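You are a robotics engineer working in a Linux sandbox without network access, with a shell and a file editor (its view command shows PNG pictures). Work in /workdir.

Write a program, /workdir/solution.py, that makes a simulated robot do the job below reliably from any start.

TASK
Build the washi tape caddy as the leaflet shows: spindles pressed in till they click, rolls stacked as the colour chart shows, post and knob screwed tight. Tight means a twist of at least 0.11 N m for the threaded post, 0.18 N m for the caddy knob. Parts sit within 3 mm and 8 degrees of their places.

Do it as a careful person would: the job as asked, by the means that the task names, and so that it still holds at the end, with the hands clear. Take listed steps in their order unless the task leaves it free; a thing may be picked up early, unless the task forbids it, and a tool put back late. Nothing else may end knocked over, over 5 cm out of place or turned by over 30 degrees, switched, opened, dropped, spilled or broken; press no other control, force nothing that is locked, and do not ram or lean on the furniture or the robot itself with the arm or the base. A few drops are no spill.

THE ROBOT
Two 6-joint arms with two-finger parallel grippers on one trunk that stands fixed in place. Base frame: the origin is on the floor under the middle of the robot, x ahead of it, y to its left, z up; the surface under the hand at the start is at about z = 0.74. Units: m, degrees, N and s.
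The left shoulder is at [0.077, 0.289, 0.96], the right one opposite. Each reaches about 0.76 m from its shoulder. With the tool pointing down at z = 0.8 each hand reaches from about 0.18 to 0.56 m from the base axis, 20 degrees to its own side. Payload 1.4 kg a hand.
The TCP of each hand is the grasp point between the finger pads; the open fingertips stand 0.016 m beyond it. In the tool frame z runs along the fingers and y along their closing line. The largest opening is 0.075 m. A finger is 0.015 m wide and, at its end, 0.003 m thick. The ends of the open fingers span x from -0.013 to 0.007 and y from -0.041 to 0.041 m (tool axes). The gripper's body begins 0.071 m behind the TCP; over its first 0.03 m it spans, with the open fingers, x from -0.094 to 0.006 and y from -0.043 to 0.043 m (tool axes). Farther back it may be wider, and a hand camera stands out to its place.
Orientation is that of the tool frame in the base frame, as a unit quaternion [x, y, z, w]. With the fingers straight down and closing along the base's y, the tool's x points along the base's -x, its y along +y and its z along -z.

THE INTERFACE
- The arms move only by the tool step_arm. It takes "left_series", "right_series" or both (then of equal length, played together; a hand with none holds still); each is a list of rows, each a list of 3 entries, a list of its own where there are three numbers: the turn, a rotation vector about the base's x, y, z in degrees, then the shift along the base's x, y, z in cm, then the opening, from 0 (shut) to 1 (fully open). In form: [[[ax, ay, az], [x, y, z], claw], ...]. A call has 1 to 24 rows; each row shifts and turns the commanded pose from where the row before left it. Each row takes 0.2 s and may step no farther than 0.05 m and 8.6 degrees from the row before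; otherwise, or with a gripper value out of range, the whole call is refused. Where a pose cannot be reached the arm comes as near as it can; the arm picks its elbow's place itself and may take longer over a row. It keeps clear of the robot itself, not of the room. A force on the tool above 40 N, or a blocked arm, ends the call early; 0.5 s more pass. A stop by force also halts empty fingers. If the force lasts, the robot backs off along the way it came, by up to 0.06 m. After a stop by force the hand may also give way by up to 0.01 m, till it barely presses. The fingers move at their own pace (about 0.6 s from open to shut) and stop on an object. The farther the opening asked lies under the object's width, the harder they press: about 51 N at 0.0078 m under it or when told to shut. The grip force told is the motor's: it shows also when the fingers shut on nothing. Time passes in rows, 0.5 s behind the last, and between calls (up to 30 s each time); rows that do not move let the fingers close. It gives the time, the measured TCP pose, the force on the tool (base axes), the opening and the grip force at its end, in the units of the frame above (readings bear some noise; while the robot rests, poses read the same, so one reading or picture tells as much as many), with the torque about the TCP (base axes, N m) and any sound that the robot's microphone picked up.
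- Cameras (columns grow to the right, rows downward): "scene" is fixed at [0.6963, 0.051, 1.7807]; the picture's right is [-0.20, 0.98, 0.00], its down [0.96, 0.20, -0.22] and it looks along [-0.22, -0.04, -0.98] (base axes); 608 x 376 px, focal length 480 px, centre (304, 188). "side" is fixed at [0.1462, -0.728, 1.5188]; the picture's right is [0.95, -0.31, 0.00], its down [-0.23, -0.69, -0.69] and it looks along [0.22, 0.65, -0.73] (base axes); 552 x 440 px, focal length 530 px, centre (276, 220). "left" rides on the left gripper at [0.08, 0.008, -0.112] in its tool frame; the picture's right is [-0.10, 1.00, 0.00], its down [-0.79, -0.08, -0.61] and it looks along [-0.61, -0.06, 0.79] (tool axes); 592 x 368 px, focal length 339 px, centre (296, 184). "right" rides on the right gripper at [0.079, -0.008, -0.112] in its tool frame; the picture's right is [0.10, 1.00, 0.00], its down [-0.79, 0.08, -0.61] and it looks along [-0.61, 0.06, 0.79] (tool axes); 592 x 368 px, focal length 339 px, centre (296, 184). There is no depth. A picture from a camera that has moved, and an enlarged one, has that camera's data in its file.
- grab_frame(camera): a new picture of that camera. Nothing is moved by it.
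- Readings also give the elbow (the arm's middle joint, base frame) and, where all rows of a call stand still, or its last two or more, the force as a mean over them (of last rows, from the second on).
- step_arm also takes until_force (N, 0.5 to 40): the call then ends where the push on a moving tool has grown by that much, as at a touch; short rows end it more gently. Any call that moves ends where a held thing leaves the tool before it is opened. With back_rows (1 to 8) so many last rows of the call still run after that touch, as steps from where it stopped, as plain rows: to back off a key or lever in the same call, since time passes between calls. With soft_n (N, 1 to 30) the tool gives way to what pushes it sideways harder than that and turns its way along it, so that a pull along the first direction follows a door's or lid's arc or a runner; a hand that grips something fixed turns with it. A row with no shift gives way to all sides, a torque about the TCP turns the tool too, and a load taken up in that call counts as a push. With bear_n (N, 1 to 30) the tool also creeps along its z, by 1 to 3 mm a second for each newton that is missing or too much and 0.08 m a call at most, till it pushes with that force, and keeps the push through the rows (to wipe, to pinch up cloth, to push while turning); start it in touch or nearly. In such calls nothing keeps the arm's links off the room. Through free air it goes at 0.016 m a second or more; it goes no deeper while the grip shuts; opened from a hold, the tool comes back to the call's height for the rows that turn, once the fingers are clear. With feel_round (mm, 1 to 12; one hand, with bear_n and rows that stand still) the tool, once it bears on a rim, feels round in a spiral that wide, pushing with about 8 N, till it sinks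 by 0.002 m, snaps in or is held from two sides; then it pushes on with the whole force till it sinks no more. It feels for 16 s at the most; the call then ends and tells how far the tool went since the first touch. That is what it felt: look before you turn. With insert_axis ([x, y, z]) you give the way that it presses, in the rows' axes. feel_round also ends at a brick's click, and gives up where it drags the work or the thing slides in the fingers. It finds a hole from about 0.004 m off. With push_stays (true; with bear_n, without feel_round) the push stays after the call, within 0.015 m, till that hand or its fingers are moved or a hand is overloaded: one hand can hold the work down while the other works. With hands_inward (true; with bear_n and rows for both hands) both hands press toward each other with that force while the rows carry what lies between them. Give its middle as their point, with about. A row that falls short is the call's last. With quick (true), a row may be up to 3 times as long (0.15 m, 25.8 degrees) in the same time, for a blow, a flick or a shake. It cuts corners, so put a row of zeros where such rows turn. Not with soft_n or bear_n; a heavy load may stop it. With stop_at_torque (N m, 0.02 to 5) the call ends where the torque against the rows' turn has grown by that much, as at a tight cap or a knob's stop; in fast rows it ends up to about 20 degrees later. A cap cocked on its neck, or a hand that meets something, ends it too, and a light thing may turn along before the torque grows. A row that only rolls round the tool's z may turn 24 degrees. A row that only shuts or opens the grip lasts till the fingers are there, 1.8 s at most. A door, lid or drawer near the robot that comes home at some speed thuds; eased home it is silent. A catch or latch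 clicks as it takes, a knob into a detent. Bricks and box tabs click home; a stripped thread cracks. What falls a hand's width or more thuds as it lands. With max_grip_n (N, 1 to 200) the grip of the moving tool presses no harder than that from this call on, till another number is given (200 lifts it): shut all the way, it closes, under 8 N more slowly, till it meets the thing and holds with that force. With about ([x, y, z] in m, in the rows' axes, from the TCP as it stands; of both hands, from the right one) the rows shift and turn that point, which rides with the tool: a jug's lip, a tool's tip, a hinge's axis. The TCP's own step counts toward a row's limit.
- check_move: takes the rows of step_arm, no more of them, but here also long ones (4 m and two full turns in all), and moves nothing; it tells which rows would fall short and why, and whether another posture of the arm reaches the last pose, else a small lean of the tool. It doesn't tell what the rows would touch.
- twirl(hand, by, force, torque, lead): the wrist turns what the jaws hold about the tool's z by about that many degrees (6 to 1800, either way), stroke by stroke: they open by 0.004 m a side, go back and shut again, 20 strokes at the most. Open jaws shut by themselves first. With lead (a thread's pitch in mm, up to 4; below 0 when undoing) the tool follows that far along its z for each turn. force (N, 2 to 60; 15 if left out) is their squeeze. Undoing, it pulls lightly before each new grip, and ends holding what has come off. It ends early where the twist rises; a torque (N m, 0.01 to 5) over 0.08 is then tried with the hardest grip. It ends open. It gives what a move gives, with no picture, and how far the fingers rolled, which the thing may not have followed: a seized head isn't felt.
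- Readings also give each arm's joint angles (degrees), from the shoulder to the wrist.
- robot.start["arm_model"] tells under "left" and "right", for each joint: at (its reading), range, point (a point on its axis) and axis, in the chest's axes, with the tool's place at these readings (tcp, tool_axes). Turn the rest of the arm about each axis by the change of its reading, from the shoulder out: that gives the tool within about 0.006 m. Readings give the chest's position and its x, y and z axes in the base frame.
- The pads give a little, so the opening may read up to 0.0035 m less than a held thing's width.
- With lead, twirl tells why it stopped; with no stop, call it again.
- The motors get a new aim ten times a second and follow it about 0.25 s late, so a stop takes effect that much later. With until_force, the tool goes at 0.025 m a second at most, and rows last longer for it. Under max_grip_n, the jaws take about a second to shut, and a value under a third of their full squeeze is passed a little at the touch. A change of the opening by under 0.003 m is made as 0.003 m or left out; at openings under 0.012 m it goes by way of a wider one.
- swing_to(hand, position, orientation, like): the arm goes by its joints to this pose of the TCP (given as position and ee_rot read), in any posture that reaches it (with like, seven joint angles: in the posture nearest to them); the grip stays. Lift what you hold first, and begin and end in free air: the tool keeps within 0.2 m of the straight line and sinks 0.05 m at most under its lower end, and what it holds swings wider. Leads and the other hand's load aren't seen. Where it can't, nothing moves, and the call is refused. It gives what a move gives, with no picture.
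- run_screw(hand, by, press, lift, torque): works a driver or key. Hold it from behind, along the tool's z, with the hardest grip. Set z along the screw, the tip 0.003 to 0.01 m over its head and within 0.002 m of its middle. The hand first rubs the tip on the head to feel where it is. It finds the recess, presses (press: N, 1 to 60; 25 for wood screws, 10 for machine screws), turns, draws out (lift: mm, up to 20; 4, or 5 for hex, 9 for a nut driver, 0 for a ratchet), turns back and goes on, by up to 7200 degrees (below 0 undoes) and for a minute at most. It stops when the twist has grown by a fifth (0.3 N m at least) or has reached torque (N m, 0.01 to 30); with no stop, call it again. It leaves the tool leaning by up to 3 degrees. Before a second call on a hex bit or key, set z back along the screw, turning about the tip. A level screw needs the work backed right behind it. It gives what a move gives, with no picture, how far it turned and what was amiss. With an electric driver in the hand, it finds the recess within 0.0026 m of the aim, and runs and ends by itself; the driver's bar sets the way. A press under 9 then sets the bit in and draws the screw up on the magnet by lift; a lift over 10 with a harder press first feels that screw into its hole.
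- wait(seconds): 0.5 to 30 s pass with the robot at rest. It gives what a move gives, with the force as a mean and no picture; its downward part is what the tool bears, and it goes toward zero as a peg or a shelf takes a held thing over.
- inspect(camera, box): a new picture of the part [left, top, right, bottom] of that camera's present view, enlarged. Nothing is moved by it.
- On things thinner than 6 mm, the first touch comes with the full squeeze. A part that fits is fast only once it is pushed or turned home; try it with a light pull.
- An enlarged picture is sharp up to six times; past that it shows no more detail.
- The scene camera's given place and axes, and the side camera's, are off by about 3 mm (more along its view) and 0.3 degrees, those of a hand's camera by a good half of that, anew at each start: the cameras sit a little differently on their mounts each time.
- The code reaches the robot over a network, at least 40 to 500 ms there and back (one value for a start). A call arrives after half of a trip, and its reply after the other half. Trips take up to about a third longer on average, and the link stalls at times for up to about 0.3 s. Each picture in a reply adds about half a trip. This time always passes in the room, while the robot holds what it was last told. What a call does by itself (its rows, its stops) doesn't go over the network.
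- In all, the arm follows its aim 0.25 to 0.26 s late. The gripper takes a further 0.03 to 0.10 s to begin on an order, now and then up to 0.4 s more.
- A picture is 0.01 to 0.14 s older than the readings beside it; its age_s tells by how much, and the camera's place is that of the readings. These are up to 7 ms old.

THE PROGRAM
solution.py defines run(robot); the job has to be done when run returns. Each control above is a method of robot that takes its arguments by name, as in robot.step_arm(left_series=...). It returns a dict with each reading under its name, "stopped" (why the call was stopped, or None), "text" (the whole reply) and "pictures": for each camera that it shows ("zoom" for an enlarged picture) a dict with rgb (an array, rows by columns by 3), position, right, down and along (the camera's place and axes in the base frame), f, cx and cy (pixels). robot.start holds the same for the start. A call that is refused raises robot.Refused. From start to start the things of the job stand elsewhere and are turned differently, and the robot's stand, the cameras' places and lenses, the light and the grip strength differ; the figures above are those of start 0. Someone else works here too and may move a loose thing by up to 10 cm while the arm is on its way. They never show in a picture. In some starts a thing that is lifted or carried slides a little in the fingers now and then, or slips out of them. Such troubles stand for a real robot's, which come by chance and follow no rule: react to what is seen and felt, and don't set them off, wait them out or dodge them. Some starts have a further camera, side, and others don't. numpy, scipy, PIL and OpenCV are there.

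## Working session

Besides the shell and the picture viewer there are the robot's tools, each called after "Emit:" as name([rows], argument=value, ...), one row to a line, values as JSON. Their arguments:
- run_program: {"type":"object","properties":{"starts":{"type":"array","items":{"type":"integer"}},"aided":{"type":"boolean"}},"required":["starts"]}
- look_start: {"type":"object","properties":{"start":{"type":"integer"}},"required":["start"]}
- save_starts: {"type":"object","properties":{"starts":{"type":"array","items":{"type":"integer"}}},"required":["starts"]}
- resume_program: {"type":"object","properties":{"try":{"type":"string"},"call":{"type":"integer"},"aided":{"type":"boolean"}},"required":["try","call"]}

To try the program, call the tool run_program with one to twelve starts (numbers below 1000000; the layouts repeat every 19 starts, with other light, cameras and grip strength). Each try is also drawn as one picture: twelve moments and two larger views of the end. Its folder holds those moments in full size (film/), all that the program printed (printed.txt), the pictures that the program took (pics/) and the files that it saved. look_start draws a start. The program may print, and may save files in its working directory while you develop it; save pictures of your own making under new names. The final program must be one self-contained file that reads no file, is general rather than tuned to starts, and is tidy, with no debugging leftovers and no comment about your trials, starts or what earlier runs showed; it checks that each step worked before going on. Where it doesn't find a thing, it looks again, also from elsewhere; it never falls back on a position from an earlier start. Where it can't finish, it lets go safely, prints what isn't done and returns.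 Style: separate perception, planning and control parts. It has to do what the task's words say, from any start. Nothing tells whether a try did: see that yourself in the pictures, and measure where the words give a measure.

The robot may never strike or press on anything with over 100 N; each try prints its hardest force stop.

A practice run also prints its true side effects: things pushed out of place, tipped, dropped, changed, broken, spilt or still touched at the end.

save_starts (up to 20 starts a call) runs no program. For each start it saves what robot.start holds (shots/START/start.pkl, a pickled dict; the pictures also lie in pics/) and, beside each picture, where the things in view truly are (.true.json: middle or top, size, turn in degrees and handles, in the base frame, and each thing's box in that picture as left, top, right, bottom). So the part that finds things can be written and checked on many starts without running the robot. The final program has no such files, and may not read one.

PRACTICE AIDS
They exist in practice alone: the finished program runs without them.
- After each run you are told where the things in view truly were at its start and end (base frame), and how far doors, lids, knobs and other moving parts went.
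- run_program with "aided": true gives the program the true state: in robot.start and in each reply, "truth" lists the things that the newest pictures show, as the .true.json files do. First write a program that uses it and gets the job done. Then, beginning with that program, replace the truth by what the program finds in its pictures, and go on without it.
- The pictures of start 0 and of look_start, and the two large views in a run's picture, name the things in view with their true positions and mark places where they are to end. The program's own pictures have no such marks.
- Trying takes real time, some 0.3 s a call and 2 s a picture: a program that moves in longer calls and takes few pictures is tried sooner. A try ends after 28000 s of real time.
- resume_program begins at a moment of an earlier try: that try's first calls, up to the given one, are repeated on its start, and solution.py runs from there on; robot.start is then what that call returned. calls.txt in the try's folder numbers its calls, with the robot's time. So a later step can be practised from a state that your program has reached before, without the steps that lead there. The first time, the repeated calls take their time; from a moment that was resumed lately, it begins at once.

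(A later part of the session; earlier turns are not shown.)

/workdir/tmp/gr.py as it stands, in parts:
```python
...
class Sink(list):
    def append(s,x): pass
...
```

Emit:
run_program(starts=[98,99,100,101,102,103,104,105,106,107,108,109], aided=false)

```text
start 98: the program ran to its end; ended at 1155 s after 613 calls; force stops 0; side effects: none; picture: runs/033_start98/film.png
truly, at the start (base frame, m): black washi roll middle [0.411, 0.182, 0.756], turned 148.0 degrees; brown washi roll middle [0.44, 0.074, 0.756], turned 99.0 degrees; grey washi roll middle [0.306, -0.442, 0.747], turned -55.0 degrees; white washi roll middle [0.5, -0.441, 0.753], turned -166.0 degrees; red washi roll middle [0.339, 0.068, 0.753], turned 77.0 degrees; orange washi roll middle [0.338, 0.139, 0.753], turned 171.0 degrees; yellow washi roll middle [0.538, 0.225, 0.756], turned 179.0 degrees; pink washi roll middle [0.29, -0.271, 0.747], turned 89.0 degrees; purple washi roll middle [0.29, -0.169, 0.747], turned 57.0 degrees; blue washi roll middle [0.289, -0.051, 0.747], turned 59.0 degrees; teal washi roll middle [0.553, 0.088, 0.756], turned -85.0 degrees; green washi roll middle [0.291, 0.226, 0.747], turned 87.0 degrees; three-armed plate middle [0.589, -0.32, 0.761], turned -90.0 degrees; threaded post middle [0.61, -0.205, 0.79], turned 90.0 degrees; spindle middle [0.444, 0.273, 0.76], turned -6.0 degrees; spindle middle [0.501, 0.128, 0.76], turned -115.0 degrees
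truly, at the end (base frame, m): brown washi roll middle [0.584, -0.067, 0.789], turned 68.0 degrees; grey washi roll middle [0.582, -0.068, 0.804], turned -75.0 degrees; white washi roll middle [0.582, -0.067, 0.819], turned -55.0 degrees; red washi roll middle [0.517, -0.029, 0.774], turned -145.0 degrees; orange washi roll middle [0.517, -0.03, 0.789], turned -19.0 degrees; yellow washi roll middle [0.517, -0.029, 0.804], turned -140.0 degrees; pink washi roll middle [0.516, -0.028, 0.819], turned 19.0 degrees; purple washi roll middle [0.518, -0.108, 0.774], turned -115.0 degrees; blue washi roll middle [0.517, -0.106, 0.789], turned -141.0 degrees; teal washi roll middle [0.517, -0.106, 0.804], turned -35.0 degrees; green washi roll middle [0.517, -0.107, 0.819], turned 100.0 degrees; three-armed plate middle [0.55, -0.068, 0.837], turned -90.0 degrees; threaded post middle [0.538, -0.069, 0.808], turned 111.0 degrees; spindle middle [0.516, -0.03, 0.799], turned 151.0 degrees; spindle middle [0.516, -0.108, 0.799], turned 116.0 degrees; spindle middle [0.583, -0.069, 0.799], turned -144.0 degrees
The caddy is built.

start 99: the program ran to its end; ended at 1468 s after 673 calls; force stops 0; side effects: none; picture: runs/033_start99/film.png
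truly, at the start (base frame, m): black washi roll middle [0.45, 0.403, 0.753], turned 90.0 degrees; brown washi roll middle [0.415, -0.105, 0.756], turned 137.0 degrees; grey washi roll middle [0.252, -0.282, 0.747], turned 82.0 degrees; white washi roll middle [0.473, -0.312, 0.756], turned -11.0 degrees; red washi roll middle [0.234, 0.324, 0.747], turned 111.0 degrees; orange washi roll middle [0.404, 0.261, 0.756], turned 108.0 degrees; pink washi roll middle [0.339, -0.233, 0.756], turned 44.0 degrees; purple washi roll middle [0.338, -0.157, 0.756], turned -109.0 degrees; blue washi roll middle [0.255, -0.075, 0.747], turned 154.0 degrees; teal washi roll middle [0.238, 0.195, 0.747], turned -125.0 degrees; green washi roll middle [0.235, 0.115, 0.747], turned 168.0 degrees; three-armed plate middle [0.539, -0.22, 0.761], turned -90.0 degrees; threaded post middle [0.56, -0.105, 0.79], turned 90.0 degrees; spindle middle [0.515, 0.354, 0.76], turned 19.0 degrees; spindle middle [0.395, 0.178, 0.76], turned -84.0 degrees; spindle middle [0.518, 0.226, 0.76], turned 101.0 degrees
truly, at the end (base frame, m): black washi roll middle [0.534, 0.043, 0.774], turned -9.0 degrees; brown washi roll middle [0.533, 0.043, 0.789], turned 148.0 degrees; grey washi roll middle [0.533, 0.043, 0.804], turned 23.0 degrees; white washi roll middle [0.533, 0.043, 0.819], turned -50.0 degrees; red washi roll middle [0.466, 0.079, 0.774], turned 116.0 degrees; orange washi roll middle [0.466, 0.079, 0.789], turned -131.0 degrees; pink washi roll middle [0.466, 0.078, 0.819], turned 46.0 degrees; purple washi roll middle [0.468, 0.003, 0.774], turned 174.0 degrees; blue washi roll middle [0.468, 0.003, 0.789], turned 90.0 degrees; teal washi roll middle [0.468, 0.002, 0.804],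 turned 36.0 degrees; green washi roll middle [0.468, 0.003, 0.819], turned -39.0 degrees; three-armed plate middle [0.5, 0.042, 0.837], turned -89.0 degrees; threaded post middle [0.488, 0.041, 0.808], turned 112.0 degrees; spindle middle [0.467, 0.002, 0.799], turned -142.0 degrees; spindle middle [0.465, 0.079, 0.799], turned 39.0 degrees; spindle middle [0.533, 0.042, 0.799], turned 91.0 degrees
red roll: the red roll has slipped out
red roll: the fingers did not close on the red roll
The caddy is built.

start 100: the program ran to its end; ended at 1225 s after 676 calls; force stops 0; side effects: none; picture: runs/033_start100/film.png
truly, at the start (base frame, m): black washi roll middle [0.35, 0.481, 0.747], turned -33.0 degrees; brown washi roll middle [0.431, 0.207, 0.756], turned 177.0 degrees; grey washi roll middle [0.281, -0.278, 0.756], turned 110.0 degrees; white washi roll middle [0.371, -0.233, 0.756], turned 132.0 degrees; red washi roll middle [0.21, 0.222, 0.747], turned -177.0 degrees; orange washi roll middle [0.186, 0.335, 0.747], turned 177.0 degrees; yellow washi roll middle [0.432, 0.391, 0.756], turned 93.0 degrees; pink washi roll middle [0.339, -0.047, 0.756], turned 131.0 degrees; purple washi roll middle [0.193, 0.141, 0.747], turned -158.0 degrees; blue washi roll middle [0.19, -0.158, 0.747], turned 61.0 degrees; teal washi roll middle [0.351, 0.217, 0.756], turned 82.0 degrees; green washi roll middle [0.287, 0.3, 0.756], turned -80.0 degrees; three-armed plate middle [0.489, -0.17, 0.761], turned -90.0 degrees; threaded post middle [0.51, -0.055, 0.79], turned 90.0 degrees; spindle middle [0.502, 0.394, 0.76], turned 10.0 degrees; spindle middle [0.51, 0.285, 0.793], turned 90.0 degrees
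truly, at the end (base frame, m): black washi roll middle [0.486, 0.086, 0.774], turned 12.0 degrees; brown washi roll middle [0.486, 0.086, 0.789], turned 151.0 degrees; grey washi roll middle [0.486, 0.086, 0.804], turned -146.0 degrees; white washi roll middle [0.486, 0.085, 0.819], turned 76.0 degrees; red washi roll middle [0.415, 0.119, 0.774], turned -72.0 degrees; orange washi roll middle [0.414, 0.119, 0.789], turned -79.0 degrees; yellow washi roll middle [0.415, 0.119, 0.804], turned 59.0 degrees; pink washi roll middle [0.415, 0.119, 0.819], turned 167.0 degrees; purple washi roll middle [0.421, 0.043, 0.774], turned 37.0 degrees; blue washi roll middle [0.422, 0.043, 0.789], turned -114.0 degrees; teal washi roll middle [0.421, 0.041, 0.804], turned 156.0 degrees; green washi roll middle [0.42, 0.042, 0.819], turned -66.0 degrees; three-armed plate middle [0.452, 0.084, 0.837], turned -86.0 degrees; threaded post middle [0.44, 0.083, 0.808], turned 115.0 degrees; spindle middle [0.42, 0.043, 0.799], turned -111.0 degrees; spindle middle [0.485, 0.087, 0.799], turned 74.0 degrees
red roll: the red roll is not where it was
The caddy is built.

start 101: the program ran to its end; ended at 1244 s after 662 calls; force stops 0; side effects: none; picture: runs/033_start101/film.png
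truly, at the start (base frame, m): black washi roll middle [0.615, 0.277, 0.756], turned -50.0 degrees; brown washi roll middle [0.305, -0.25, 0.747], turned 29.0 degrees; grey washi roll middle [0.456, -0.218, 0.756], turned 7.0 degrees; white washi roll middle [0.498, -0.39, 0.756], turned -157.0 degrees; red washi roll middle [0.409, 0.064, 0.756], turned 9.0 degrees; orange washi roll middle [0.293, 0.05, 0.747], turned 66.0 degrees; yellow washi roll middle [0.535, 0.211, 0.756], turned 130.0 degrees; pink washi roll middle [0.356, -0.184, 0.756], turned 90.0 degrees; purple washi roll middle [0.442, -0.278, 0.756], turned 83.0 degrees; blue washi roll middle [0.388, -0.4, 0.756], turned 77.0 degrees; teal washi roll middle [0.312, 0.165, 0.747], turned 84.0 degrees; green washi roll middle [0.514, 0.042, 0.756], turned 154.0 degrees; three-armed plate middle [0.589, -0.32, 0.761], turned -90.0 degrees; threaded post middle [0.61, -0.205, 0.79], turned 90.0 degrees; spindle middle [0.502, 0.274, 0.76], turned -158.0 degrees; spindle middle [0.571, 0.111, 0.76], turned 2.0 degrees
truly, at the end (base frame, m): black washi roll middle [0.594, -0.065, 0.774], turned -87.0 degrees; brown washi roll middle [0.596, -0.067, 0.789], turned 101.0 degrees; grey washi roll middle [0.596, -0.067, 0.804], turned 59.0 degrees; white washi roll middle [0.595, -0.068, 0.819], turned -116.0 degrees; red washi roll middle [0.526, -0.032, 0.774], turned 41.0 degrees; orange washi roll middle [0.527, -0.031, 0.789], turned 91.0 degrees; yellow washi roll middle [0.527, -0.031, 0.804], turned 133.0 degrees; pink washi roll middle [0.527, -0.031, 0.819], turned 81.0 degrees; purple washi roll middle [0.53, -0.107, 0.774], turned 84.0 degrees; blue washi roll middle [0.53, -0.108,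 0.789], turned 18.0 degrees; teal washi roll middle [0.53, -0.109, 0.804], turned 44.0 degrees; green washi roll middle [0.53, -0.108, 0.819], turned 173.0 degrees; three-armed plate middle [0.561, -0.068, 0.837], turned -88.0 degrees; threaded post middle [0.549, -0.069, 0.808], turned 113.0 degrees; spindle middle [0.594, -0.067, 0.799], turned 101.0 degrees; spindle middle [0.528, -0.109, 0.799], turned 163.0 degrees
orange roll: the orange roll is not where it was
The caddy is built.

start 102: the program ran to its end; ended at 1303 s after 679 calls; force stops 0; side effects: none; picture: runs/033_start102/film.png
truly, at the start (base frame, m): black washi roll middle [0.551, 0.43, 0.756], turned -37.0 degrees; brown washi roll middle [0.338, -0.266, 0.753], turned -9.0 degrees; grey washi roll middle [0.292, -0.203, 0.747], turned 107.0 degrees; white washi roll middle [0.468, -0.269, 0.756], turned 101.0 degrees; red washi roll middle [0.532, 0.324, 0.756], turned 170.0 degrees; orange washi roll middle [0.298, 0.034, 0.747], turned -67.0 degrees; yellow washi roll middle [0.391, 0.408, 0.756], turned 174.0 degrees; pink washi roll middle [0.46, -0.048, 0.756], turned 119.0 degrees; purple washi roll middle [0.46, -0.172, 0.756], turned -89.0 degrees; blue washi roll middle [0.38, -0.169, 0.756], turned -8.0 degrees; teal washi roll middle [0.297, 0.146, 0.747], turned -132.0 degrees; green washi roll middle [0.301, 0.374, 0.747], turned 19.0 degrees; three-armed plate middle [0.589, -0.17, 0.761], turned -90.0 degrees; threaded post middle [0.61, -0.055, 0.79], turned 90.0 degrees; spindle middle [0.617, 0.42, 0.76], turned -136.0 degrees; spindle middle [0.309, 0.279, 0.751], turned -33.0 degrees
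truly, at the end (base frame, m): black washi roll middle [0.601, 0.076, 0.774], turned -27.0 degrees; brown washi roll middle [0.602, 0.076, 0.789], turned 23.0 degrees; grey washi roll middle [0.602, 0.076, 0.804], turned 152.0 degrees; white washi roll middle [0.603, 0.076, 0.819], turned 55.0 degrees; red washi roll middle [0.535, 0.114, 0.774], turned 161.0 degrees; orange washi roll middle [0.534, 0.114, 0.789], turned 154.0 degrees; yellow washi roll middle [0.534, 0.114, 0.804], turned 164.0 degrees; pink washi roll middle [0.534, 0.114, 0.819], turned 137.0 degrees; purple washi roll middle [0.534, 0.038, 0.774], turned -18.0 degrees; blue washi roll middle [0.535, 0.038, 0.789], turned 80.0 degrees; teal washi roll middle [0.535, 0.035, 0.804], turned -65.0 degrees; green washi roll middle [0.535, 0.036, 0.819], turned -92.0 degrees; three-armed plate middle [0.568, 0.076, 0.837], turned -89.0 degrees; threaded post middle [0.556, 0.077, 0.808], turned 110.0 degrees; spindle middle [0.533, 0.115, 0.799], turned 22.0 degrees; spindle middle [0.601, 0.077, 0.799], turned 113.0 degrees
white roll: the white roll has slipped out
blue roll: the blue roll is not where it was
The caddy is built.

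start 103: the program ran to its end; ended at 1176 s after 649 calls; force stops 0; side effects: none; picture: runs/033_start103/film.png
truly, at the start (base frame, m): black washi roll middle [0.665, 0.294, 0.755], turned -124.0 degrees; brown washi roll middle [0.535, -0.198, 0.756], turned 149.0 degrees; grey washi roll middle [0.358, -0.277, 0.747], turned 175.0 degrees; white washi roll middle [0.484, -0.427, 0.756], turned -7.0 degrees; red washi roll middle [0.587, 0.064, 0.756], turned -165.0 degrees; orange washi roll middle [0.363, -0.035, 0.747], turned 7.0 degrees; yellow washi roll middle [0.488, 0.282, 0.756], turned -24.0 degrees; pink washi roll middle [0.362, -0.124, 0.747], turned 134.0 degrees; purple washi roll middle [0.467, -0.222, 0.756], turned -159.0 degrees; blue washi roll middle [0.386, -0.35, 0.753], turned -99.0 degrees; teal washi roll middle [0.507, 0.049, 0.756], turned 149.0 degrees; green washi roll middle [0.344, 0.042, 0.747], turned -49.0 degrees; three-armed plate middle [0.639, -0.32, 0.761], turned -90.0 degrees; threaded post middle [0.66, -0.205, 0.79], turned 90.0 degrees; spindle middle [0.547, 0.223, 0.76], turned -2.0 degrees; spindle middle [0.571, 0.16, 0.76], turned -133.0 degrees
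truly, at the end (base frame, m): black washi roll middle [0.646, -0.057, 0.774], turned -175.0 degrees; brown washi roll middle [0.645, -0.057, 0.789], turned 177.0 degrees; grey washi roll middle [0.646, -0.059, 0.804], turned 123.0 degrees; white washi roll middle [0.644, -0.058, 0.819], turned 80.0 degrees; red washi roll middle [0.577, -0.026, 0.774], turned 139.0 degrees; orange washi roll middle [0.575, -0.026, 0.789], turned 13.0 degrees; yellow washi roll middle [0.576, -0.026, 0.804], turned -78.0 degrees; pink washi roll middle [0.575, -0.026, 0.819], turned 68.0 degrees; purple washi roll middle [0.584, -0.103, 0.774], turned -73.0 degrees; blue washi roll middle [0.584, -0.104, 0.789], turned -78.0 degrees; teal washi roll middle [0.584, -0.103, 0.804], turned 165.0 degrees; green washi roll middle [0.584, -0.103, 0.819], turned -93.0 degrees; three-armed plate middle [0.613, -0.062, 0.837], turned -85.0 degrees; threaded post middle [0.601, -0.063, 0.808], turned 107.0 degrees; spindle middle [0.575, -0.026, 0.799], turned 101.0 degrees; spindle middle [0.583, -0.104, 0.799], turned -165.0 degrees
The caddy is built.

start 104: the program ran to its end; ended at 1454 s after 663 calls; force stops 0; side effects: none; picture: runs/033_start104/film.png
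truly, at the start (base frame, m): black washi roll middle [0.511, 0.31, 0.756], turned -40.0 degrees; brown washi roll middle [0.201, 0.092, 0.747], turned 104.0 degrees; grey washi roll middle [0.214, -0.074, 0.747], turned 79.0 degrees; white washi roll middle [0.323, -0.378, 0.756], turned -101.0 degrees; orange washi roll middle [0.295, 0.188, 0.756], turned -35.0 degrees; yellow washi roll middle [0.431, 0.244, 0.756], turned -50.0 degrees; pink washi roll middle [0.191, -0.267, 0.747], turned 139.0 degrees; purple washi roll middle [0.336, -0.261, 0.756], turned 152.0 degrees; blue washi roll middle [0.18, -0.175, 0.747], turned -8.0 degrees; teal washi roll middle [0.327, 0.091, 0.756], turned -54.0 degrees; green washi roll middle [0.423, 0.139, 0.756], turned -163.0 degrees; three-armed plate middle [0.489, -0.27, 0.761], turned -90.0 degrees; threaded post middle [0.51, -0.155, 0.79], turned 90.0 degrees; spindle middle [0.436, 0.419, 0.752], turned 93.0 degrees; spindle middle [0.234, 0.198, 0.757], turned 142.0 degrees; spindle middle [0.409, 0.08, 0.76], turned 153.0 degrees
truly, at the end (base frame, m): black washi roll middle [0.483, -0.018, 0.774], turned 19.0 degrees; brown washi roll middle [0.481, -0.018, 0.789], turned 54.0 degrees; grey washi roll middle [0.482, -0.017, 0.804], turned 17.0 degrees; white washi roll middle [0.482, -0.019, 0.819], turned -91.0 degrees; red washi roll middle [0.415, 0.021, 0.774], turned -22.0 degrees; orange washi roll middle [0.416, 0.021, 0.789], turned 124.0 degrees; yellow washi roll middle [0.416, 0.021, 0.804], turned 102.0 degrees; pink washi roll middle [0.416, 0.022, 0.819], turned 56.0 degrees; purple washi roll middle [0.413, -0.057, 0.774], turned 120.0 degrees; teal washi roll middle [0.414, -0.055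, 0.804], turned 85.0 degrees; green washi roll middle [0.415, -0.056, 0.819], turned -167.0 degrees; three-armed plate middle [0.448, -0.018, 0.837], turned -91.0 degrees; threaded post middle [0.436, -0.018, 0.808], turned 109.0 degrees; spindle middle [0.414, 0.021, 0.799], turned 101.0 degrees; spindle middle [0.413, -0.057, 0.799], turned 159.0 degrees; spindle middle [0.481, -0.019, 0.799], turned -70.0 degrees
The caddy is built.

start 105: the program ran to its end; ended at 1598 s after 807 calls; force stops 0; side effects: none; picture: runs/033_start105/film.png
truly, at the start (base frame, m): black washi roll middle [0.402, 0.28, 0.756], turned -91.0 degrees; brown washi roll middle [0.433, -0.227, 0.756], turned -45.0 degrees; grey washi roll middle [0.367, -0.283, 0.756], turned 67.0 degrees; white washi roll middle [0.404, -0.38, 0.756], turned -11.0 degrees; red washi roll middle [0.251, -0.021, 0.747], turned 176.0 degrees; orange washi roll middle [0.311, 0.122, 0.756], turned 8.0 degrees; yellow washi roll middle [0.519, 0.25, 0.756], turned 88.0 degrees; pink washi roll middle [0.243, -0.348, 0.747], turned 57.0 degrees; purple washi roll middle [0.273, -0.099, 0.747], turned 137.0 degrees; blue washi roll middle [0.348, -0.443, 0.753], turned -100.0 degrees; teal washi roll middle [0.253, 0.221, 0.747], turned 111.0 degrees; green washi roll middle [0.237, 0.082, 0.747], turned -34.0 degrees; three-armed plate middle [0.539, -0.32, 0.761], turned -90.0 degrees; threaded post middle [0.56, -0.205, 0.79], turned 90.0 degrees; spindle middle [0.342, 0.269, 0.76], turned 5.0 degrees; spindle middle [0.468, 0.076, 0.76], turned -17.0 degrees
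truly, at the end (base frame, m): black washi roll middle [0.535, -0.068, 0.774], turned -38.0 degrees; brown washi roll middle [0.535, -0.068, 0.789], turned -4.0 degrees; grey washi roll middle [0.534, -0.068, 0.804], turned 120.0 degrees; white washi roll middle [0.534, -0.068, 0.819], turned 21.0 degrees; red washi roll middle [0.467, -0.029, 0.774], turned -134.0 degrees; orange washi roll middle [0.467, -0.031, 0.789], turned -10.0 degrees; yellow washi roll middle [0.468, -0.031, 0.804], turned 58.0 degrees; pink washi roll middle [0.466, -0.029, 0.819], turned 58.0 degrees; purple washi roll middle [0.469, -0.108, 0.774], turned 88.0 degrees; blue washi roll middle [0.468, -0.11, 0.789], turned -84.0 degrees; teal washi roll middle [0.466, -0.107, 0.804], turned 133.0 degrees; green washi roll middle [0.468, -0.108, 0.819], turned 156.0 degrees; three-armed plate middle [0.501, -0.069, 0.837], turned -89.0 degrees; threaded post middle [0.489, -0.069, 0.808], turned 112.0 degrees; spindle middle [0.534, -0.068, 0.799], turned -102.0 degrees; spindle middle [0.468, -0.109, 0.799], turned -175.0 degrees
knob: the knob is not where it was
knob: no hand can get at the knob
knob: the knob is not where it was
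knob: the fingers did not close on the knob
knob: the knob is not where it was
knob: the knob is not seen in the hand
knob: the knob is not where it was
knob: the knob is not where it was
knob: the knob is not where it was
Stopped: the knob has failed 9 times.
Not done: knob.

start 106: the program ran to its end; ended at 1389 s after 702 calls; force stops 0; side effects: none; picture: runs/033_start106/film.png
truly, at the start (base frame, m): black washi roll middle [0.628, 0.263, 0.756], turned -41.0 degrees; brown washi roll middle [0.294, -0.209, 0.747], turned 160.0 degrees; grey washi roll middle [0.438, -0.184, 0.756], turned -178.0 degrees; white washi roll middle [0.518, -0.44, 0.753], turned 159.0 degrees; red washi roll middle [0.513, 0.128, 0.756], turned -14.0 degrees; orange washi roll middle [0.32, 0.066, 0.747], turned -101.0 degrees; yellow washi roll middle [0.484, 0.228, 0.756], turned 29.0 degrees; pink washi roll middle [0.401, -0.439, 0.754], turned -161.0 degrees; purple washi roll middle [0.318, -0.295, 0.747], turned 155.0 degrees; blue washi roll middle [0.391, -0.302, 0.756], turned -22.0 degrees; teal washi roll middle [0.328, 0.303, 0.747], turned 124.0 degrees; green washi roll middle [0.408, 0.056, 0.756], turned 99.0 degrees; three-armed plate middle [0.589, -0.32, 0.761], turned -90.0 degrees; threaded post middle [0.61, -0.205, 0.79], turned 90.0 degrees; spindle middle [0.543, 0.203, 0.76], turned -82.0 degrees; spindle middle [0.605, 0.026, 0.76], turned -23.0 degrees
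truly, at the end (base frame, m): black washi roll middle [0.586, -0.066, 0.774], turned -160.0 degrees; brown washi roll middle [0.586, -0.065, 0.789], turned 79.0 degrees; grey washi roll middle [0.586, -0.064, 0.804], turned 136.0 degrees; white washi roll middle [0.586, -0.066, 0.819], turned -30.0 degrees; red washi roll middle [0.518, -0.028, 0.774], turned -97.0 degrees; orange washi roll middle [0.519, -0.026, 0.789], turned -122.0 degrees; yellow washi roll middle [0.519, -0.027, 0.804], turned -73.0 degrees; pink washi roll middle [0.519, -0.026, 0.819], turned 18.0 degrees; purple washi roll middle [0.518, -0.103, 0.774], turned 114.0 degrees; blue washi roll middle [0.517, -0.102, 0.789], turned -65.0 degrees; teal washi roll middle [0.518, -0.103, 0.804], turned 159.0 degrees; green washi roll middle [0.518, -0.103, 0.819], turned 77.0 degrees; three-armed plate middle [0.551, -0.065, 0.837], turned -91.0 degrees; threaded post middle [0.539, -0.065, 0.808], turned 110.0 degrees; spindle middle [0.584, -0.065, 0.799], turned 124.0 degrees; spindle middle [0.517, -0.104, 0.799], turned 105.0 degrees
right spindle: the right spindle is not seen to be home
knob: the knob is not where it was
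The caddy is built.

start 107: the program ran to its end; ended at 1270 s after 641 calls; force stops 0; side effects: none; picture: runs/033_start107/film.png
truly, at the start (base frame, m): black washi roll middle [0.596, 0.286, 0.756], turned -64.0 degrees; brown washi roll middle [0.298, -0.193, 0.747], turned 137.0 degrees; grey washi roll middle [0.325, -0.443, 0.747], turned 168.0 degrees; white washi roll middle [0.465, -0.35, 0.756], turned -129.0 degrees; red washi roll middle [0.497, 0.091, 0.756], turned -170.0 degrees; orange washi roll middle [0.353, 0.143, 0.756], turned -116.0 degrees; yellow washi roll middle [0.392, 0.22, 0.756], turned -26.0 degrees; pink washi roll middle [0.299, -0.087, 0.747], turned 109.0 degrees; purple washi roll middle [0.297, -0.314, 0.747], turned 151.0 degrees; blue washi roll middle [0.567, -0.429, 0.756], turned 29.0 degrees; teal washi roll middle [0.343, 0.059, 0.754], turned -22.0 degrees; green washi roll middle [0.562, 0.143, 0.756], turned 96.0 degrees; three-armed plate middle [0.589, -0.32, 0.761], turned -90.0 degrees; threaded post middle [0.61, -0.205, 0.79], turned 90.0 degrees; spindle middle [0.449, 0.27, 0.76], turned 33.0 degrees; spindle middle [0.529, 0.034, 0.76], turned -75.0 degrees
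truly, at the end (base frame, m): black washi roll middle [0.59, -0.065, 0.774], turned 1.0 degrees; brown washi roll middle [0.59, -0.065, 0.789], turned 60.0 degrees; grey washi roll middle [0.59, -0.066, 0.804], turned -81.0 degrees; white washi roll middle [0.587, -0.065, 0.819], turned -88.0 degrees; red washi roll middle [0.521, -0.028, 0.774], turned -119.0 degrees; orange washi roll middle [0.522, -0.029, 0.789], turned -55.0 degrees; yellow washi roll middle [0.522, -0.029, 0.804], turned -126.0 degrees; pink washi roll middle [0.522, -0.028, 0.819], turned 90.0 degrees; purple washi roll middle [0.523, -0.108, 0.774], turned 141.0 degrees; blue washi roll middle [0.524, -0.106, 0.789], turned 120.0 degrees; teal washi roll middle [0.524, -0.106, 0.804], turned 12.0 degrees; green washi roll middle [0.524, -0.106, 0.819], turned 87.0 degrees; three-armed plate middle [0.539, -0.057, 0.837], turned 31.0 degrees; threaded post middle [0.544, -0.067, 0.808], turned 112.0 degrees; spindle middle [0.52, -0.028, 0.799], turned 92.0 degrees; spindle middle [0.522, -0.106, 0.799], turned -90.0 degrees
The caddy is built.

start 108: the program ran to its end; ended at 1501 s after 728 calls; force stops 0; side effects: none; picture: runs/033_start108/film.png
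truly, at the start (base frame, m): black washi roll middle [0.481, 0.362, 0.756], turned -93.0 degrees; brown washi roll middle [0.19, -0.177, 0.747], turned -70.0 degrees; grey washi roll middle [0.191, -0.101, 0.747], turned 67.0 degrees; white washi roll middle [0.321, -0.285, 0.756], turned -85.0 degrees; red washi roll middle [0.187, 0.174, 0.747], turned 66.0 degrees; orange washi roll middle [0.333, 0.149, 0.756], turned -56.0 degrees; yellow washi roll middle [0.417, 0.369, 0.756], turned -13.0 degrees; pink washi roll middle [0.38, -0.175, 0.756], turned 78.0 degrees; purple washi roll middle [0.449, -0.094, 0.756], turned -130.0 degrees; blue washi roll middle [0.244, -0.248, 0.755], turned 24.0 degrees; teal washi roll middle [0.19, 0.105, 0.747], turned 35.0 degrees; green washi roll middle [0.193, 0.39, 0.747], turned -26.0 degrees; three-armed plate middle [0.489, -0.22, 0.761], turned -90.0 degrees; threaded post middle [0.51, -0.105, 0.79], turned 90.0 degrees; spindle middle [0.34, 0.301, 0.76], turned 36.0 degrees; spindle middle [0.208, 0.264, 0.751], turned 67.0 degrees
truly, at the end (base frame, m): black washi roll middle [0.502, 0.029, 0.774], turned -51.0 degrees; brown washi roll middle [0.501, 0.026, 0.789], turned -20.0 degrees; grey washi roll middle [0.501, 0.026, 0.804], turned 119.0 degrees; white washi roll middle [0.501, 0.026, 0.819], turned -85.0 degrees; red washi roll middle [0.432, 0.064, 0.774], turned 107.0 degrees; orange washi roll middle [0.434, 0.064, 0.789], turned 74.0 degrees; pink washi roll middle [0.433, 0.063, 0.819], turned 88.0 degrees; purple washi roll middle [0.436, -0.013, 0.774], turned -140.0 degrees; blue washi roll middle [0.436, -0.014, 0.789], turned -46.0 degrees; teal washi roll middle [0.436, -0.014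, 0.804], turned -146.0 degrees; green washi roll middle [0.436, -0.014, 0.819], turned 87.0 degrees; three-armed plate middle [0.468, 0.027, 0.837], turned -88.0 degrees; threaded post middle [0.456, 0.027, 0.808], turned 112.0 degrees; spindle middle [0.501, 0.028, 0.799], turned 136.0 degrees; spindle middle [0.432, 0.065, 0.799], turned 162.0 degrees; spindle middle [0.435, -0.013, 0.799], turned -138.0 degrees
white roll: the white roll does not go on
white roll: the white roll is not where it was
The caddy is built.

start 109: the program ran to its end; ended at 1325 s after 616 calls; force stops 0; side effects: none; picture: runs/033_start109/film.png
truly, at the start (base frame, m): black washi roll middle [0.369, 0.204, 0.756], turned 66.0 degrees; brown washi roll middle [0.5, -0.325, 0.756], turned -82.0 degrees; grey washi roll middle [0.507, -0.238, 0.756], turned 157.0 degrees; white washi roll middle [0.421, -0.47, 0.756], turned 149.0 degrees; red washi roll middle [0.559, 0.126, 0.756], turned -163.0 degrees; orange washi roll middle [0.482, 0.018, 0.756], turned -95.0 degrees; yellow washi roll middle [0.532, 0.205, 0.756], turned 10.0 degrees; pink washi roll middle [0.292, -0.201, 0.747], turned 137.0 degrees; purple washi roll middle [0.287, -0.463, 0.747], turned 8.0 degrees; blue washi roll middle [0.308, -0.38, 0.747], turned -74.0 degrees; teal washi roll middle [0.297, -0.105, 0.747], turned 114.0 degrees; green washi roll middle [0.307, 0.034, 0.747], turned -51.0 degrees; three-armed plate middle [0.589, -0.37, 0.761], turned -90.0 degrees; threaded post middle [0.61, -0.255, 0.79], turned 90.0 degrees; spindle middle [0.629, 0.224, 0.76], turned -19.0 degrees; spindle middle [0.404, 0.031, 0.76], turned -4.0 degrees
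truly, at the end (base frame, m): black washi roll middle [0.582, -0.117, 0.774], turned -4.0 degrees; brown washi roll middle [0.579, -0.117, 0.789], turned -5.0 degrees; grey washi roll middle [0.58, -0.118, 0.804], turned 144.0 degrees; white washi roll middle [0.579, -0.117, 0.819], turned -123.0 degrees; red washi roll middle [0.516, -0.076, 0.774], turned 154.0 degrees; orange washi roll middle [0.516, -0.074, 0.789], turned -49.0 degrees; yellow washi roll middle [0.516, -0.077, 0.804], turned -35.0 degrees; pink washi roll middle [0.516, -0.075, 0.819], turned 95.0 degrees; purple washi roll middle [0.513, -0.152, 0.774], turned 15.0 degrees; blue washi roll middle [0.512, -0.153, 0.789], turned -69.0 degrees; teal washi roll middle [0.511, -0.153, 0.804], turned 61.0 degrees; green washi roll middle [0.512, -0.152, 0.819], turned 86.0 degrees; three-armed plate middle [0.547, -0.116, 0.837], turned -93.0 degrees; threaded post middle [0.536, -0.116, 0.808], turned 108.0 degrees; spindle middle [0.512, -0.154, 0.799], turned 172.0 degrees; spindle middle [0.581, -0.118, 0.799], turned -135.0 degrees
The caddy is built.
```

View /workdir/runs/033_start105/film.png

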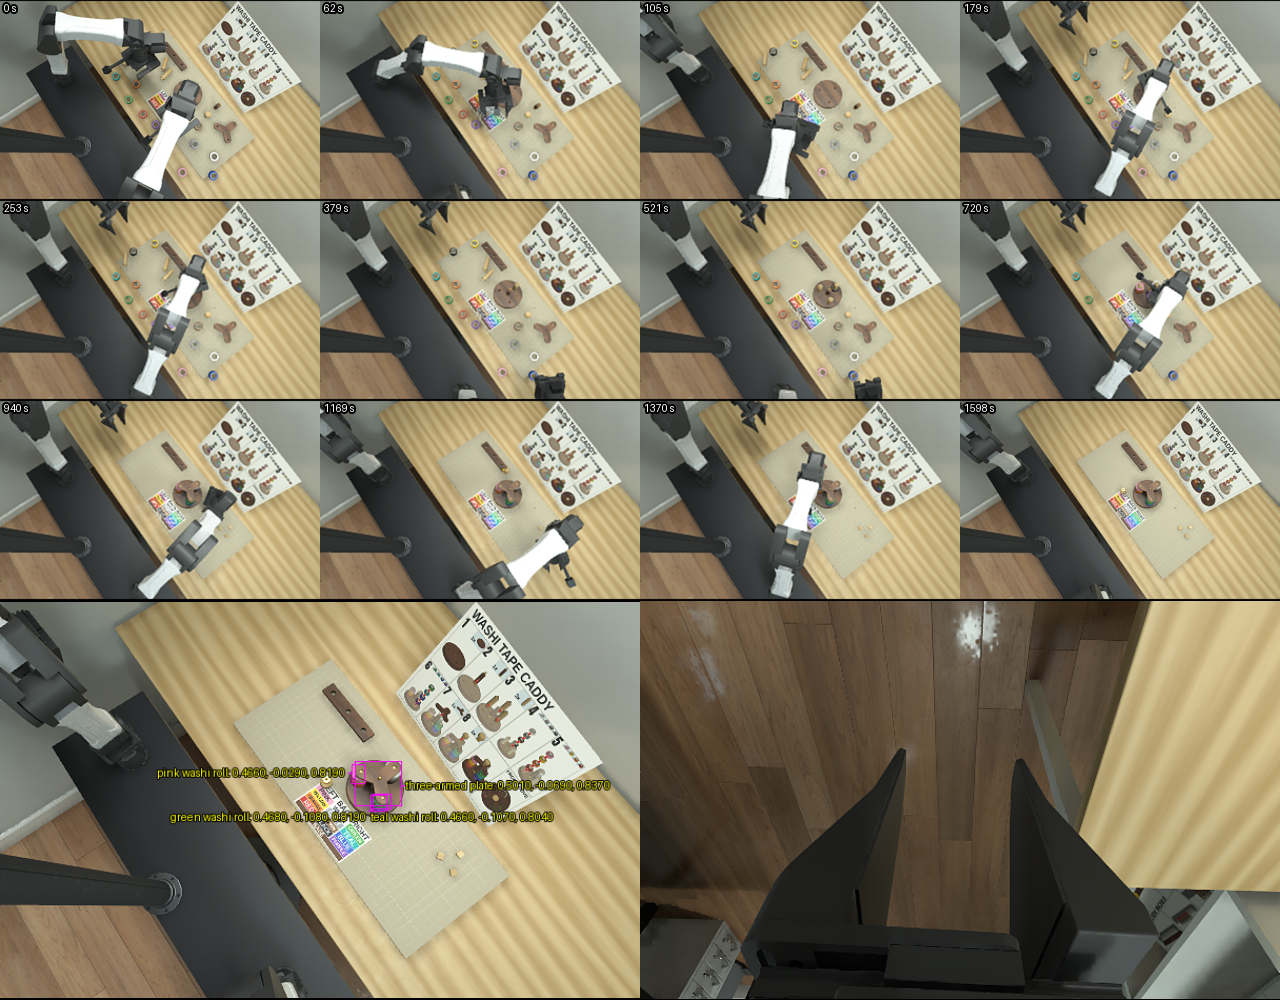

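```bash
cd /workdir; ls runs/033_start105 runs/033_start105/film; ls runs/033_start105/pics | wc -l; ls runs/033_start105/pics | head -30; awk 'NR>=560' runs/033_start105/calls.txt | cut -c1-110 | awk '{k=$0; sub(/^ *[0-9]+[^a-z]*/,"",k); split(k,a,/[ (]/); if (a[1]!=p) print; p=a[1]}' | head -120
```

```text
runs/033_start105:
calls.txt
film
film.png
pics
printed.txt
solution.py

runs/033_start105/film:
00_0s.png
01_62s.png
02_105s.png
03_179s.png
04_253s.png
05_379s.png
06_521s.png
07_720s.png
08_940s.png
09_1169s.png
10_1370s.png
11_1598s.png
670
000_left.json
000_left.png
000_right.json
000_right.png
000_scene.json
000_scene.png
000_side.json
000_side.png
004_zoom.json
004_zoom.png
005_zoom.json
005_zoom.png
006_zoom.json
006_zoom.png
007_zoom.json
007_zoom.png
008_zoom.json
008_zoom.png
009_zoom.json
009_zoom.png
010_zoom.json
010_zoom.png
011_zoom.json
011_zoom.png
012_zoom.json
012_zoom.png
015_left.json
015_left.png
017_left.json
017_left.png
560 982.7 s step_arm
```

```bash
cd /workdir; awk 'NR>=515' runs/033_start105/calls.txt | awk '{printf "%s:%s:%s ", $1,$2,substr($4,1,4)}' | fold -w 220; echo; ls runs/033_start105/pics | awk -F_ '$1>=515' | grep png | tr '\n' ' '; python - <<'E'
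import cv2,numpy as np
ims=[cv2.imread(f'/workdir/runs/033_start105/film/{n}.png') for n in ('07_720s','08_940s','09_1169s','10_1370s','11_1598s','05_379s')]
print(ims[0].shape)
h,w=ims[0].shape[:2]
ims=[cv2.resize(i[int(.1*h):int(.85*h),int(.35*w):int(.85*w)],(520,480),interpolation=cv2.INTER_CUBIC) for i in ims]
cv2.imwrite('/workdir/tmp/o.png',np.vstack([np.hstack(ims[:3]),np.hstack(ims[3:])]))
E
```

```text
515:902.6:step 516:908.1:step 517:913.6:step 518:915.0:step 519:915.2:insp 520:916.6:insp 521:916.8:insp 522:917.0:insp 523:917.1:insp 524:917.4:insp 525:917.6:insp 526:917.8:insp 527:918.0:insp 528:918.2:insp 529:930.2:
step 530:931.7:step 531:937.2:step 532:938.0:step 533:938.1:insp 534:940.2:step 535:941.2:step 536:942.9:step 537:944.3:step 538:944.7:insp 539:950.7:step 540:950.9:insp 541:951.8:insp 542:954.1:step 543:954.2:insp 544:9
55.1:insp 545:957.8:step 546:957.9:insp 547:958.7:insp 548:961.2:step 549:962.5:step 550:964.4:step 551:964.5:insp 552:967.4:step 553:969.8:step 554:971.3:step 555:973.1:step 556:973.3:insp 557:976.2:step 558:979.8:step 
559:981.5:step 560:982.7:step 561:988.0:step 562:993.4:step 563:994.9:step 564:995.1:insp 565:1001.5:step 566:1002.9:step 567:1008.4:step 568:1009.4:step 569:1009.5:insp 570:1010.0:insp 571:1016.4:step 572:1018.0:step 57
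3:1023.5:step 574:1024.5:step 575:1024.6:insp 576:1024.8:insp 577:1025.0:insp 578:1025.2:insp 579:1025.4:insp 580:1025.6:insp 581:1025.8:insp 582:1026.0:insp 583:1026.2:insp 584:1036.2:step 585:1037.7:step 586:1043.3:ste
p 587:1044.3:step 588:1044.5:insp 589:1045.0:insp 590:1051.8:step 591:1053.2:step 592:1058.6:step 593:1059.9:step 594:1060.0:grab 595:1066.7:step 596:1072.2:step 597:1073.0:step 598:1073.2:grab 599:1081.3:step 600:1082.1
:step 601:1087.6:step 602:1089.4:step 603:1089.6:grab 604:1095.9:step 605:1096.0:grab 606:1104.6:step 607:1108.2:step 608:1113.7:step 609:1116.3:step 610:1116.4:grab 611:1123.8:step 612:1125.6:step 613:1125.8:grab 614:11
31.0:step 615:1131.1:grab 616:1136.9:step 617:1142.6:step 618:1145.2:step 619:1145.3:grab 620:1152.4:step 621:1155.0:step 622:1158.5:step 623:1158.6:grab 624:1163.2:step 625:1168.6:step 626:1170.7:step 627:1170.8:grab 62
8:1177.9:step 629:1179.6:step 630:1179.7:grab 631:1183.7:step 632:1189.3:step 633:1191.9:step 634:1192.0:grab 635:1203.1:step 636:1204.1:step 637:1207.2:step 638:1207.3:insp 639:1209.2:step 640:1209.4:insp 641:1211.7:ste
p 642:1211.8:insp 643:1214.5:step 644:1215.5:step 645:1216.5:step 646:1218.2:step 647:1219.6:step 648:1224.4:step 649:1225.7:step 650:1227.2:step 651:1228.3:step 652:1229.7:step 653:1235.7:step 654:1236.5:step 655:1236.7
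:insp 656:1239.2:step 657:1244.7:step 658:1250.2:step 659:1251.3:step 660:1251.5:insp 661:1252.6:insp 662:1252.8:insp 663:1252.9:insp 664:1253.1:insp 665:1253.4:insp 666:1253.5:insp 667:1253.7:insp 668:1253.9:insp 669:12
54.1:insp 670:1264.0:step 671:1265.4:step 672:1270.9:step 673:1271.9:step 674:1272.0:insp 675:1272.5:insp 676:1280.0:step 677:1281.0:step 678:1283.3:step 679:1283.4:grab 680:1291.2:step 681:1292.3:step 682:1294.2:step 68
3:1294.3:insp 684:1296.4:step 685:1297.5:step 686:1299.3:step 687:1300.8:step 688:1300.9:insp 689:1305.1:step 690:1305.2:insp 691:1306.2:insp 692:1308.5:step 693:1310.8:step 694:1312.1:step 695:1313.6:step 696:1314.6:ste
p 697:1316.1:step 698:1321.5:step 699:1327.0:step 700:1328.1:step 701:1328.2:insp 702:1329.2:insp 703:1329.4:insp 704:1329.7:insp 705:1329.9:insp 706:1330.0:insp 707:1330.2:insp 708:1330.4:insp 709:1330.6:insp 710:1330.8
:insp 711:1340.3:step 712:1341.8:step 713:1347.2:step 714:1348.3:step 715:1348.4:insp 716:1348.9:insp 717:1356.3:step 718:1357.3:step 719:1359.6:step 720:1359.8:grab 721:1364.5:step 722:1370.0:step 723:1371.5:step 724:13
71.6:insp 725:1374.3:step 726:1379.8:step 727:1381.0:step 728:1386.5:step 729:1387.9:step 730:1388.1:insp 731:1389.4:insp 732:1389.6:insp 733:1389.8:insp 734:1390.0:insp 735:1390.2:insp 736:1390.4:insp 737:1390.6:insp 73
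8:1390.8:insp 739:1391.0:insp 740:1402.1:step 741:1403.5:step 742:1409.0:step 743:1410.0:step 744:1410.1:insp 745:1410.6:insp 746:1418.9:step 747:1419.9:step 748:1424.6:step 749:1424.8:grab 750:1436.8:step 751:1437.8:ste
p 752:1440.7:step 753:1440.8:insp 754:1443.7:step 755:1449.2:step 756:1450.0:step 757:1455.5:step 758:1456.5:step 759:1456.8:insp 760:1458.3:insp 761:1458.6:insp 762:1458.8:insp 763:1459.0:insp 764:1459.2:insp 765:1459.4
:insp 766:1459.5:insp 767:1459.7:insp 768:1459.9:insp 769:1472.2:step 770:1473.7:step 771:1479.1:step 772:1480.2:step 773:1480.3:insp 774:1480.8:insp 775:1489.2:step 776:1490.2:step 777:1495.7:step 778:1495.8:grab 779:15
02.3:step 780:1506.4:step 781:1506.5:grab 782:1514.6:step 783:1514.7:grab 784:1523.9:step 785:1525.7:step 786:1531.2:step 787:1533.0:step 788:1533.2:grab 789:1536.5:step 790:1536.7:grab 791:1545.1:step 792:1546.9:step 79
3:1552.5:step 794:1556.1:step 795:1556.3:grab 796:1564.2:step 797:1567.7:step 798:1567.8:grab 799:1576.0:step 800:1577.5:step 801:1582.4:step 802:1582.5:insp 803:1585.1:step 804:1590.5:step 805:1591.4:step 806:1596.8:ste
p 807:1598.2:step 
515_zoom.png 516_right.png 518_zoom.png 519_right.png 522_zoom.png 523_right.png 525_zoom.png 526_right.png 530_zoom.png 531_right.png 533_zoom.png 538_zoom.png 539_zoom.png 540_zoom.png 541_zoom.png 542_zoom.png 543_zoom.png 544_zoom.png 545_zoom.png 546_zoom.png 547_zoom.png 548_zoom.png 549_zoom.png 550_zoom.png 551_zoom.png 552_zoom.png 553_zoom.png 554_zoom.png 555_zoom.png 556_zoom.png 557_zoom.png 562_zoom.png 567_zoom.png 568_zoom.png 569_zoom.png 570_zoom.png 571_zoom.png 572_zoom.png 573_zoom.png 574_zoom.png 575_zoom.png 576_zoom.png 581_zoom.png 587_zoom.png 589_zoom.png 590_zoom.png 592_zoom.png 593_zoom.png 595_zoom.png 596_zoom.png 600_zoom.png 605_zoom.png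 614_zoom.png 619_zoom.png 620_zoom.png 625_zoom.png 626_zoom.png 627_zoom.png 628_zoom.png 629_zoom.png 630_zoom.png 631_zoom.png 632_zoom.png 633_zoom.png 638_zoom.png 639_zoom.png 645_right.png 649_left.png 654_right.png 656_right.png 662_left.png 665_left.png 667_left.png 671_right.png 675_left.png 680_right.png 683_right.png 687_left.png 691_zoom.png 693_zoom.png 695_zoom.png 709_zoom.png 714_zoom.png 715_zoom.png 716_zoom.png 717_zoom.png 718_zoom.png 719_zoom.png 720_zoom.png 721_zoom.png 722_zoom.png 723_zoom.png 728_zoom.png 729_zoom.png 733_left.png 737_zoom.png 743_zoom.png 745_zoom.png 746_zoom.png 756_zoom.png 757_zoom.png 758_zoom.png 759_zoom.png 760_zoom.png 761_zoom.png 762_zoom.png 763_zoom.png 764_zoom.png 765_zoom.png 770_zoom.png 771_zoom.png 775_left.png 780_zoom.png 786_zoom.png 787_zoom.png 788_zoom.png 789_zoom.png 790_zoom.png 791_zoom.png 792_zoom.png 793_zoom.png 794_zoom.png 795_zoom.png 800_zoom.png 801_zoom.png 805_left.png 809_zoom.png 816_zoom.png 817_zoom.png 818_zoom.png 819_zoom.png 820_zoom.png 821_zoom.png 822_zoom.png 823_zoom.png 824_zoom.png 825_zoom.png 830_zoom.png 831_zoom.png 835_left.png 838_right.png 840_right.png 846_left.png 848_left.png 853_right.png 856_right.png 860_zoom.png (400, 640, 3)
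```

View /workdir/tmp/o.png

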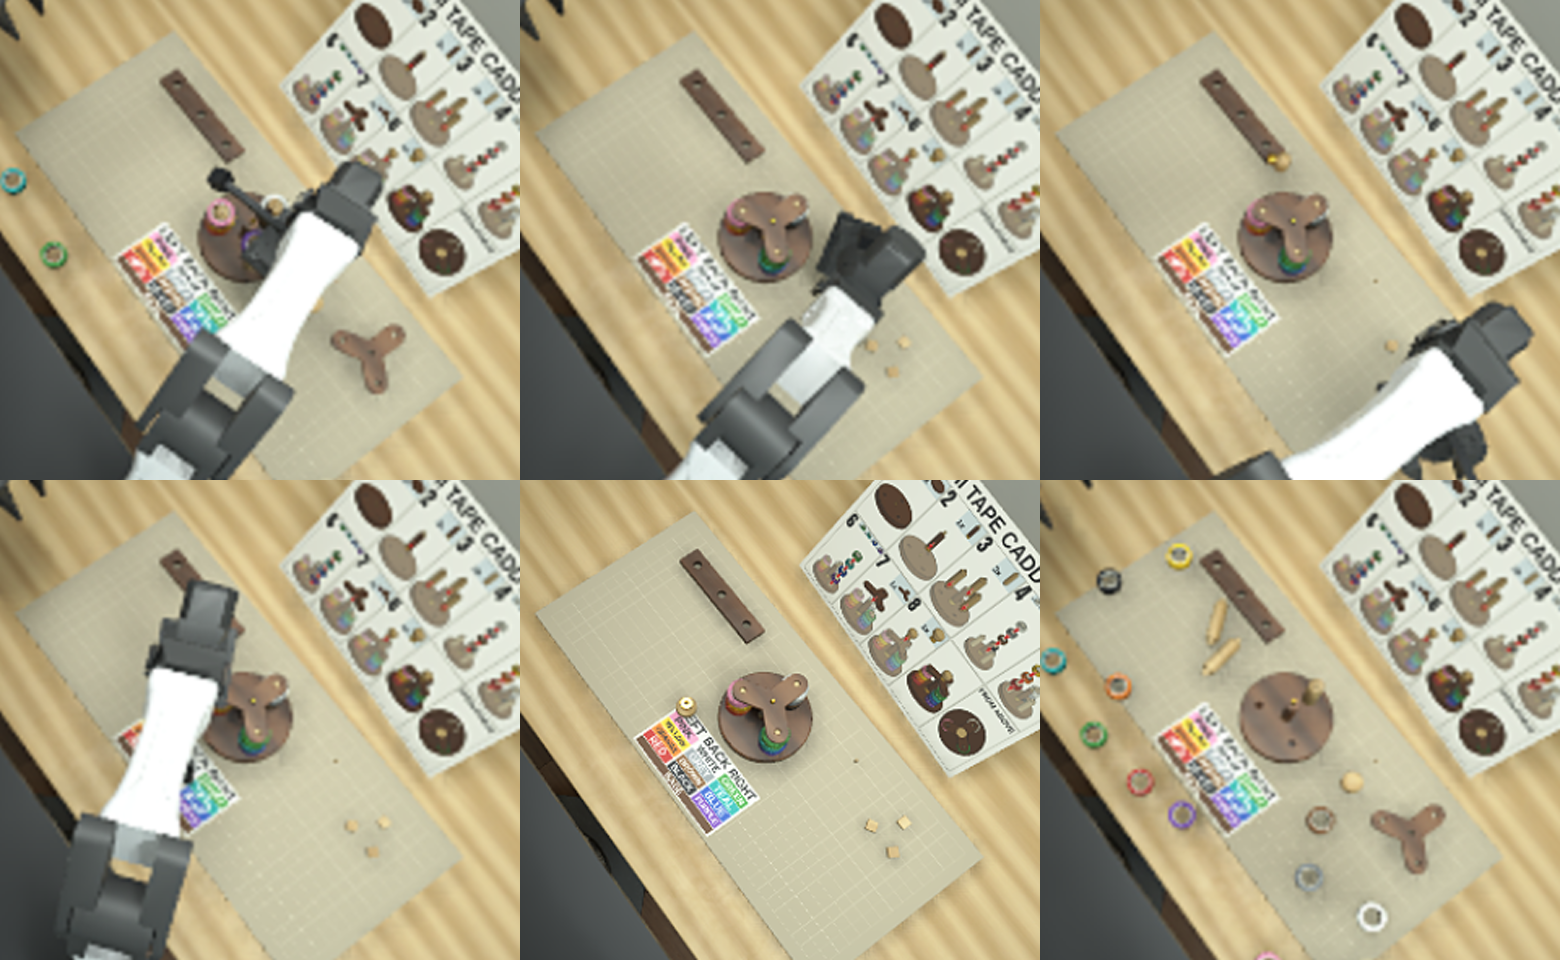

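```bash
cd /workdir; cat > tmp/mm.py <<'E'
import cv2,numpy as np,sys,glob
run=sys.argv[1]; ims=[]
for n in sys.argv[2:]:
    f=glob.glob(f'/workdir/runs/{run}/pics/{int(n):03d}_*.png')[0]
    im=cv2.resize(cv2.imread(f),(390,243),interpolation=cv2.INTER_AREA); cv2.putText(im,n,(4,20),0,.7,(0,0,255),2); ims.append(im)
while len(ims)%4: ims.append(ims[0]*0)
cv2.imwrite('/workdir/tmp/o.png',np.vstack([np.hstack(ims[k:k+4]) for k in range(0,len(ims),4)]))
E
python tmp/mm.py 033_start105 530 533 556 557 562 581 587 589 590 592 593 595 596 600 605 614 619 620 691 693 695 709 737 743
```

```text
(no output)
```

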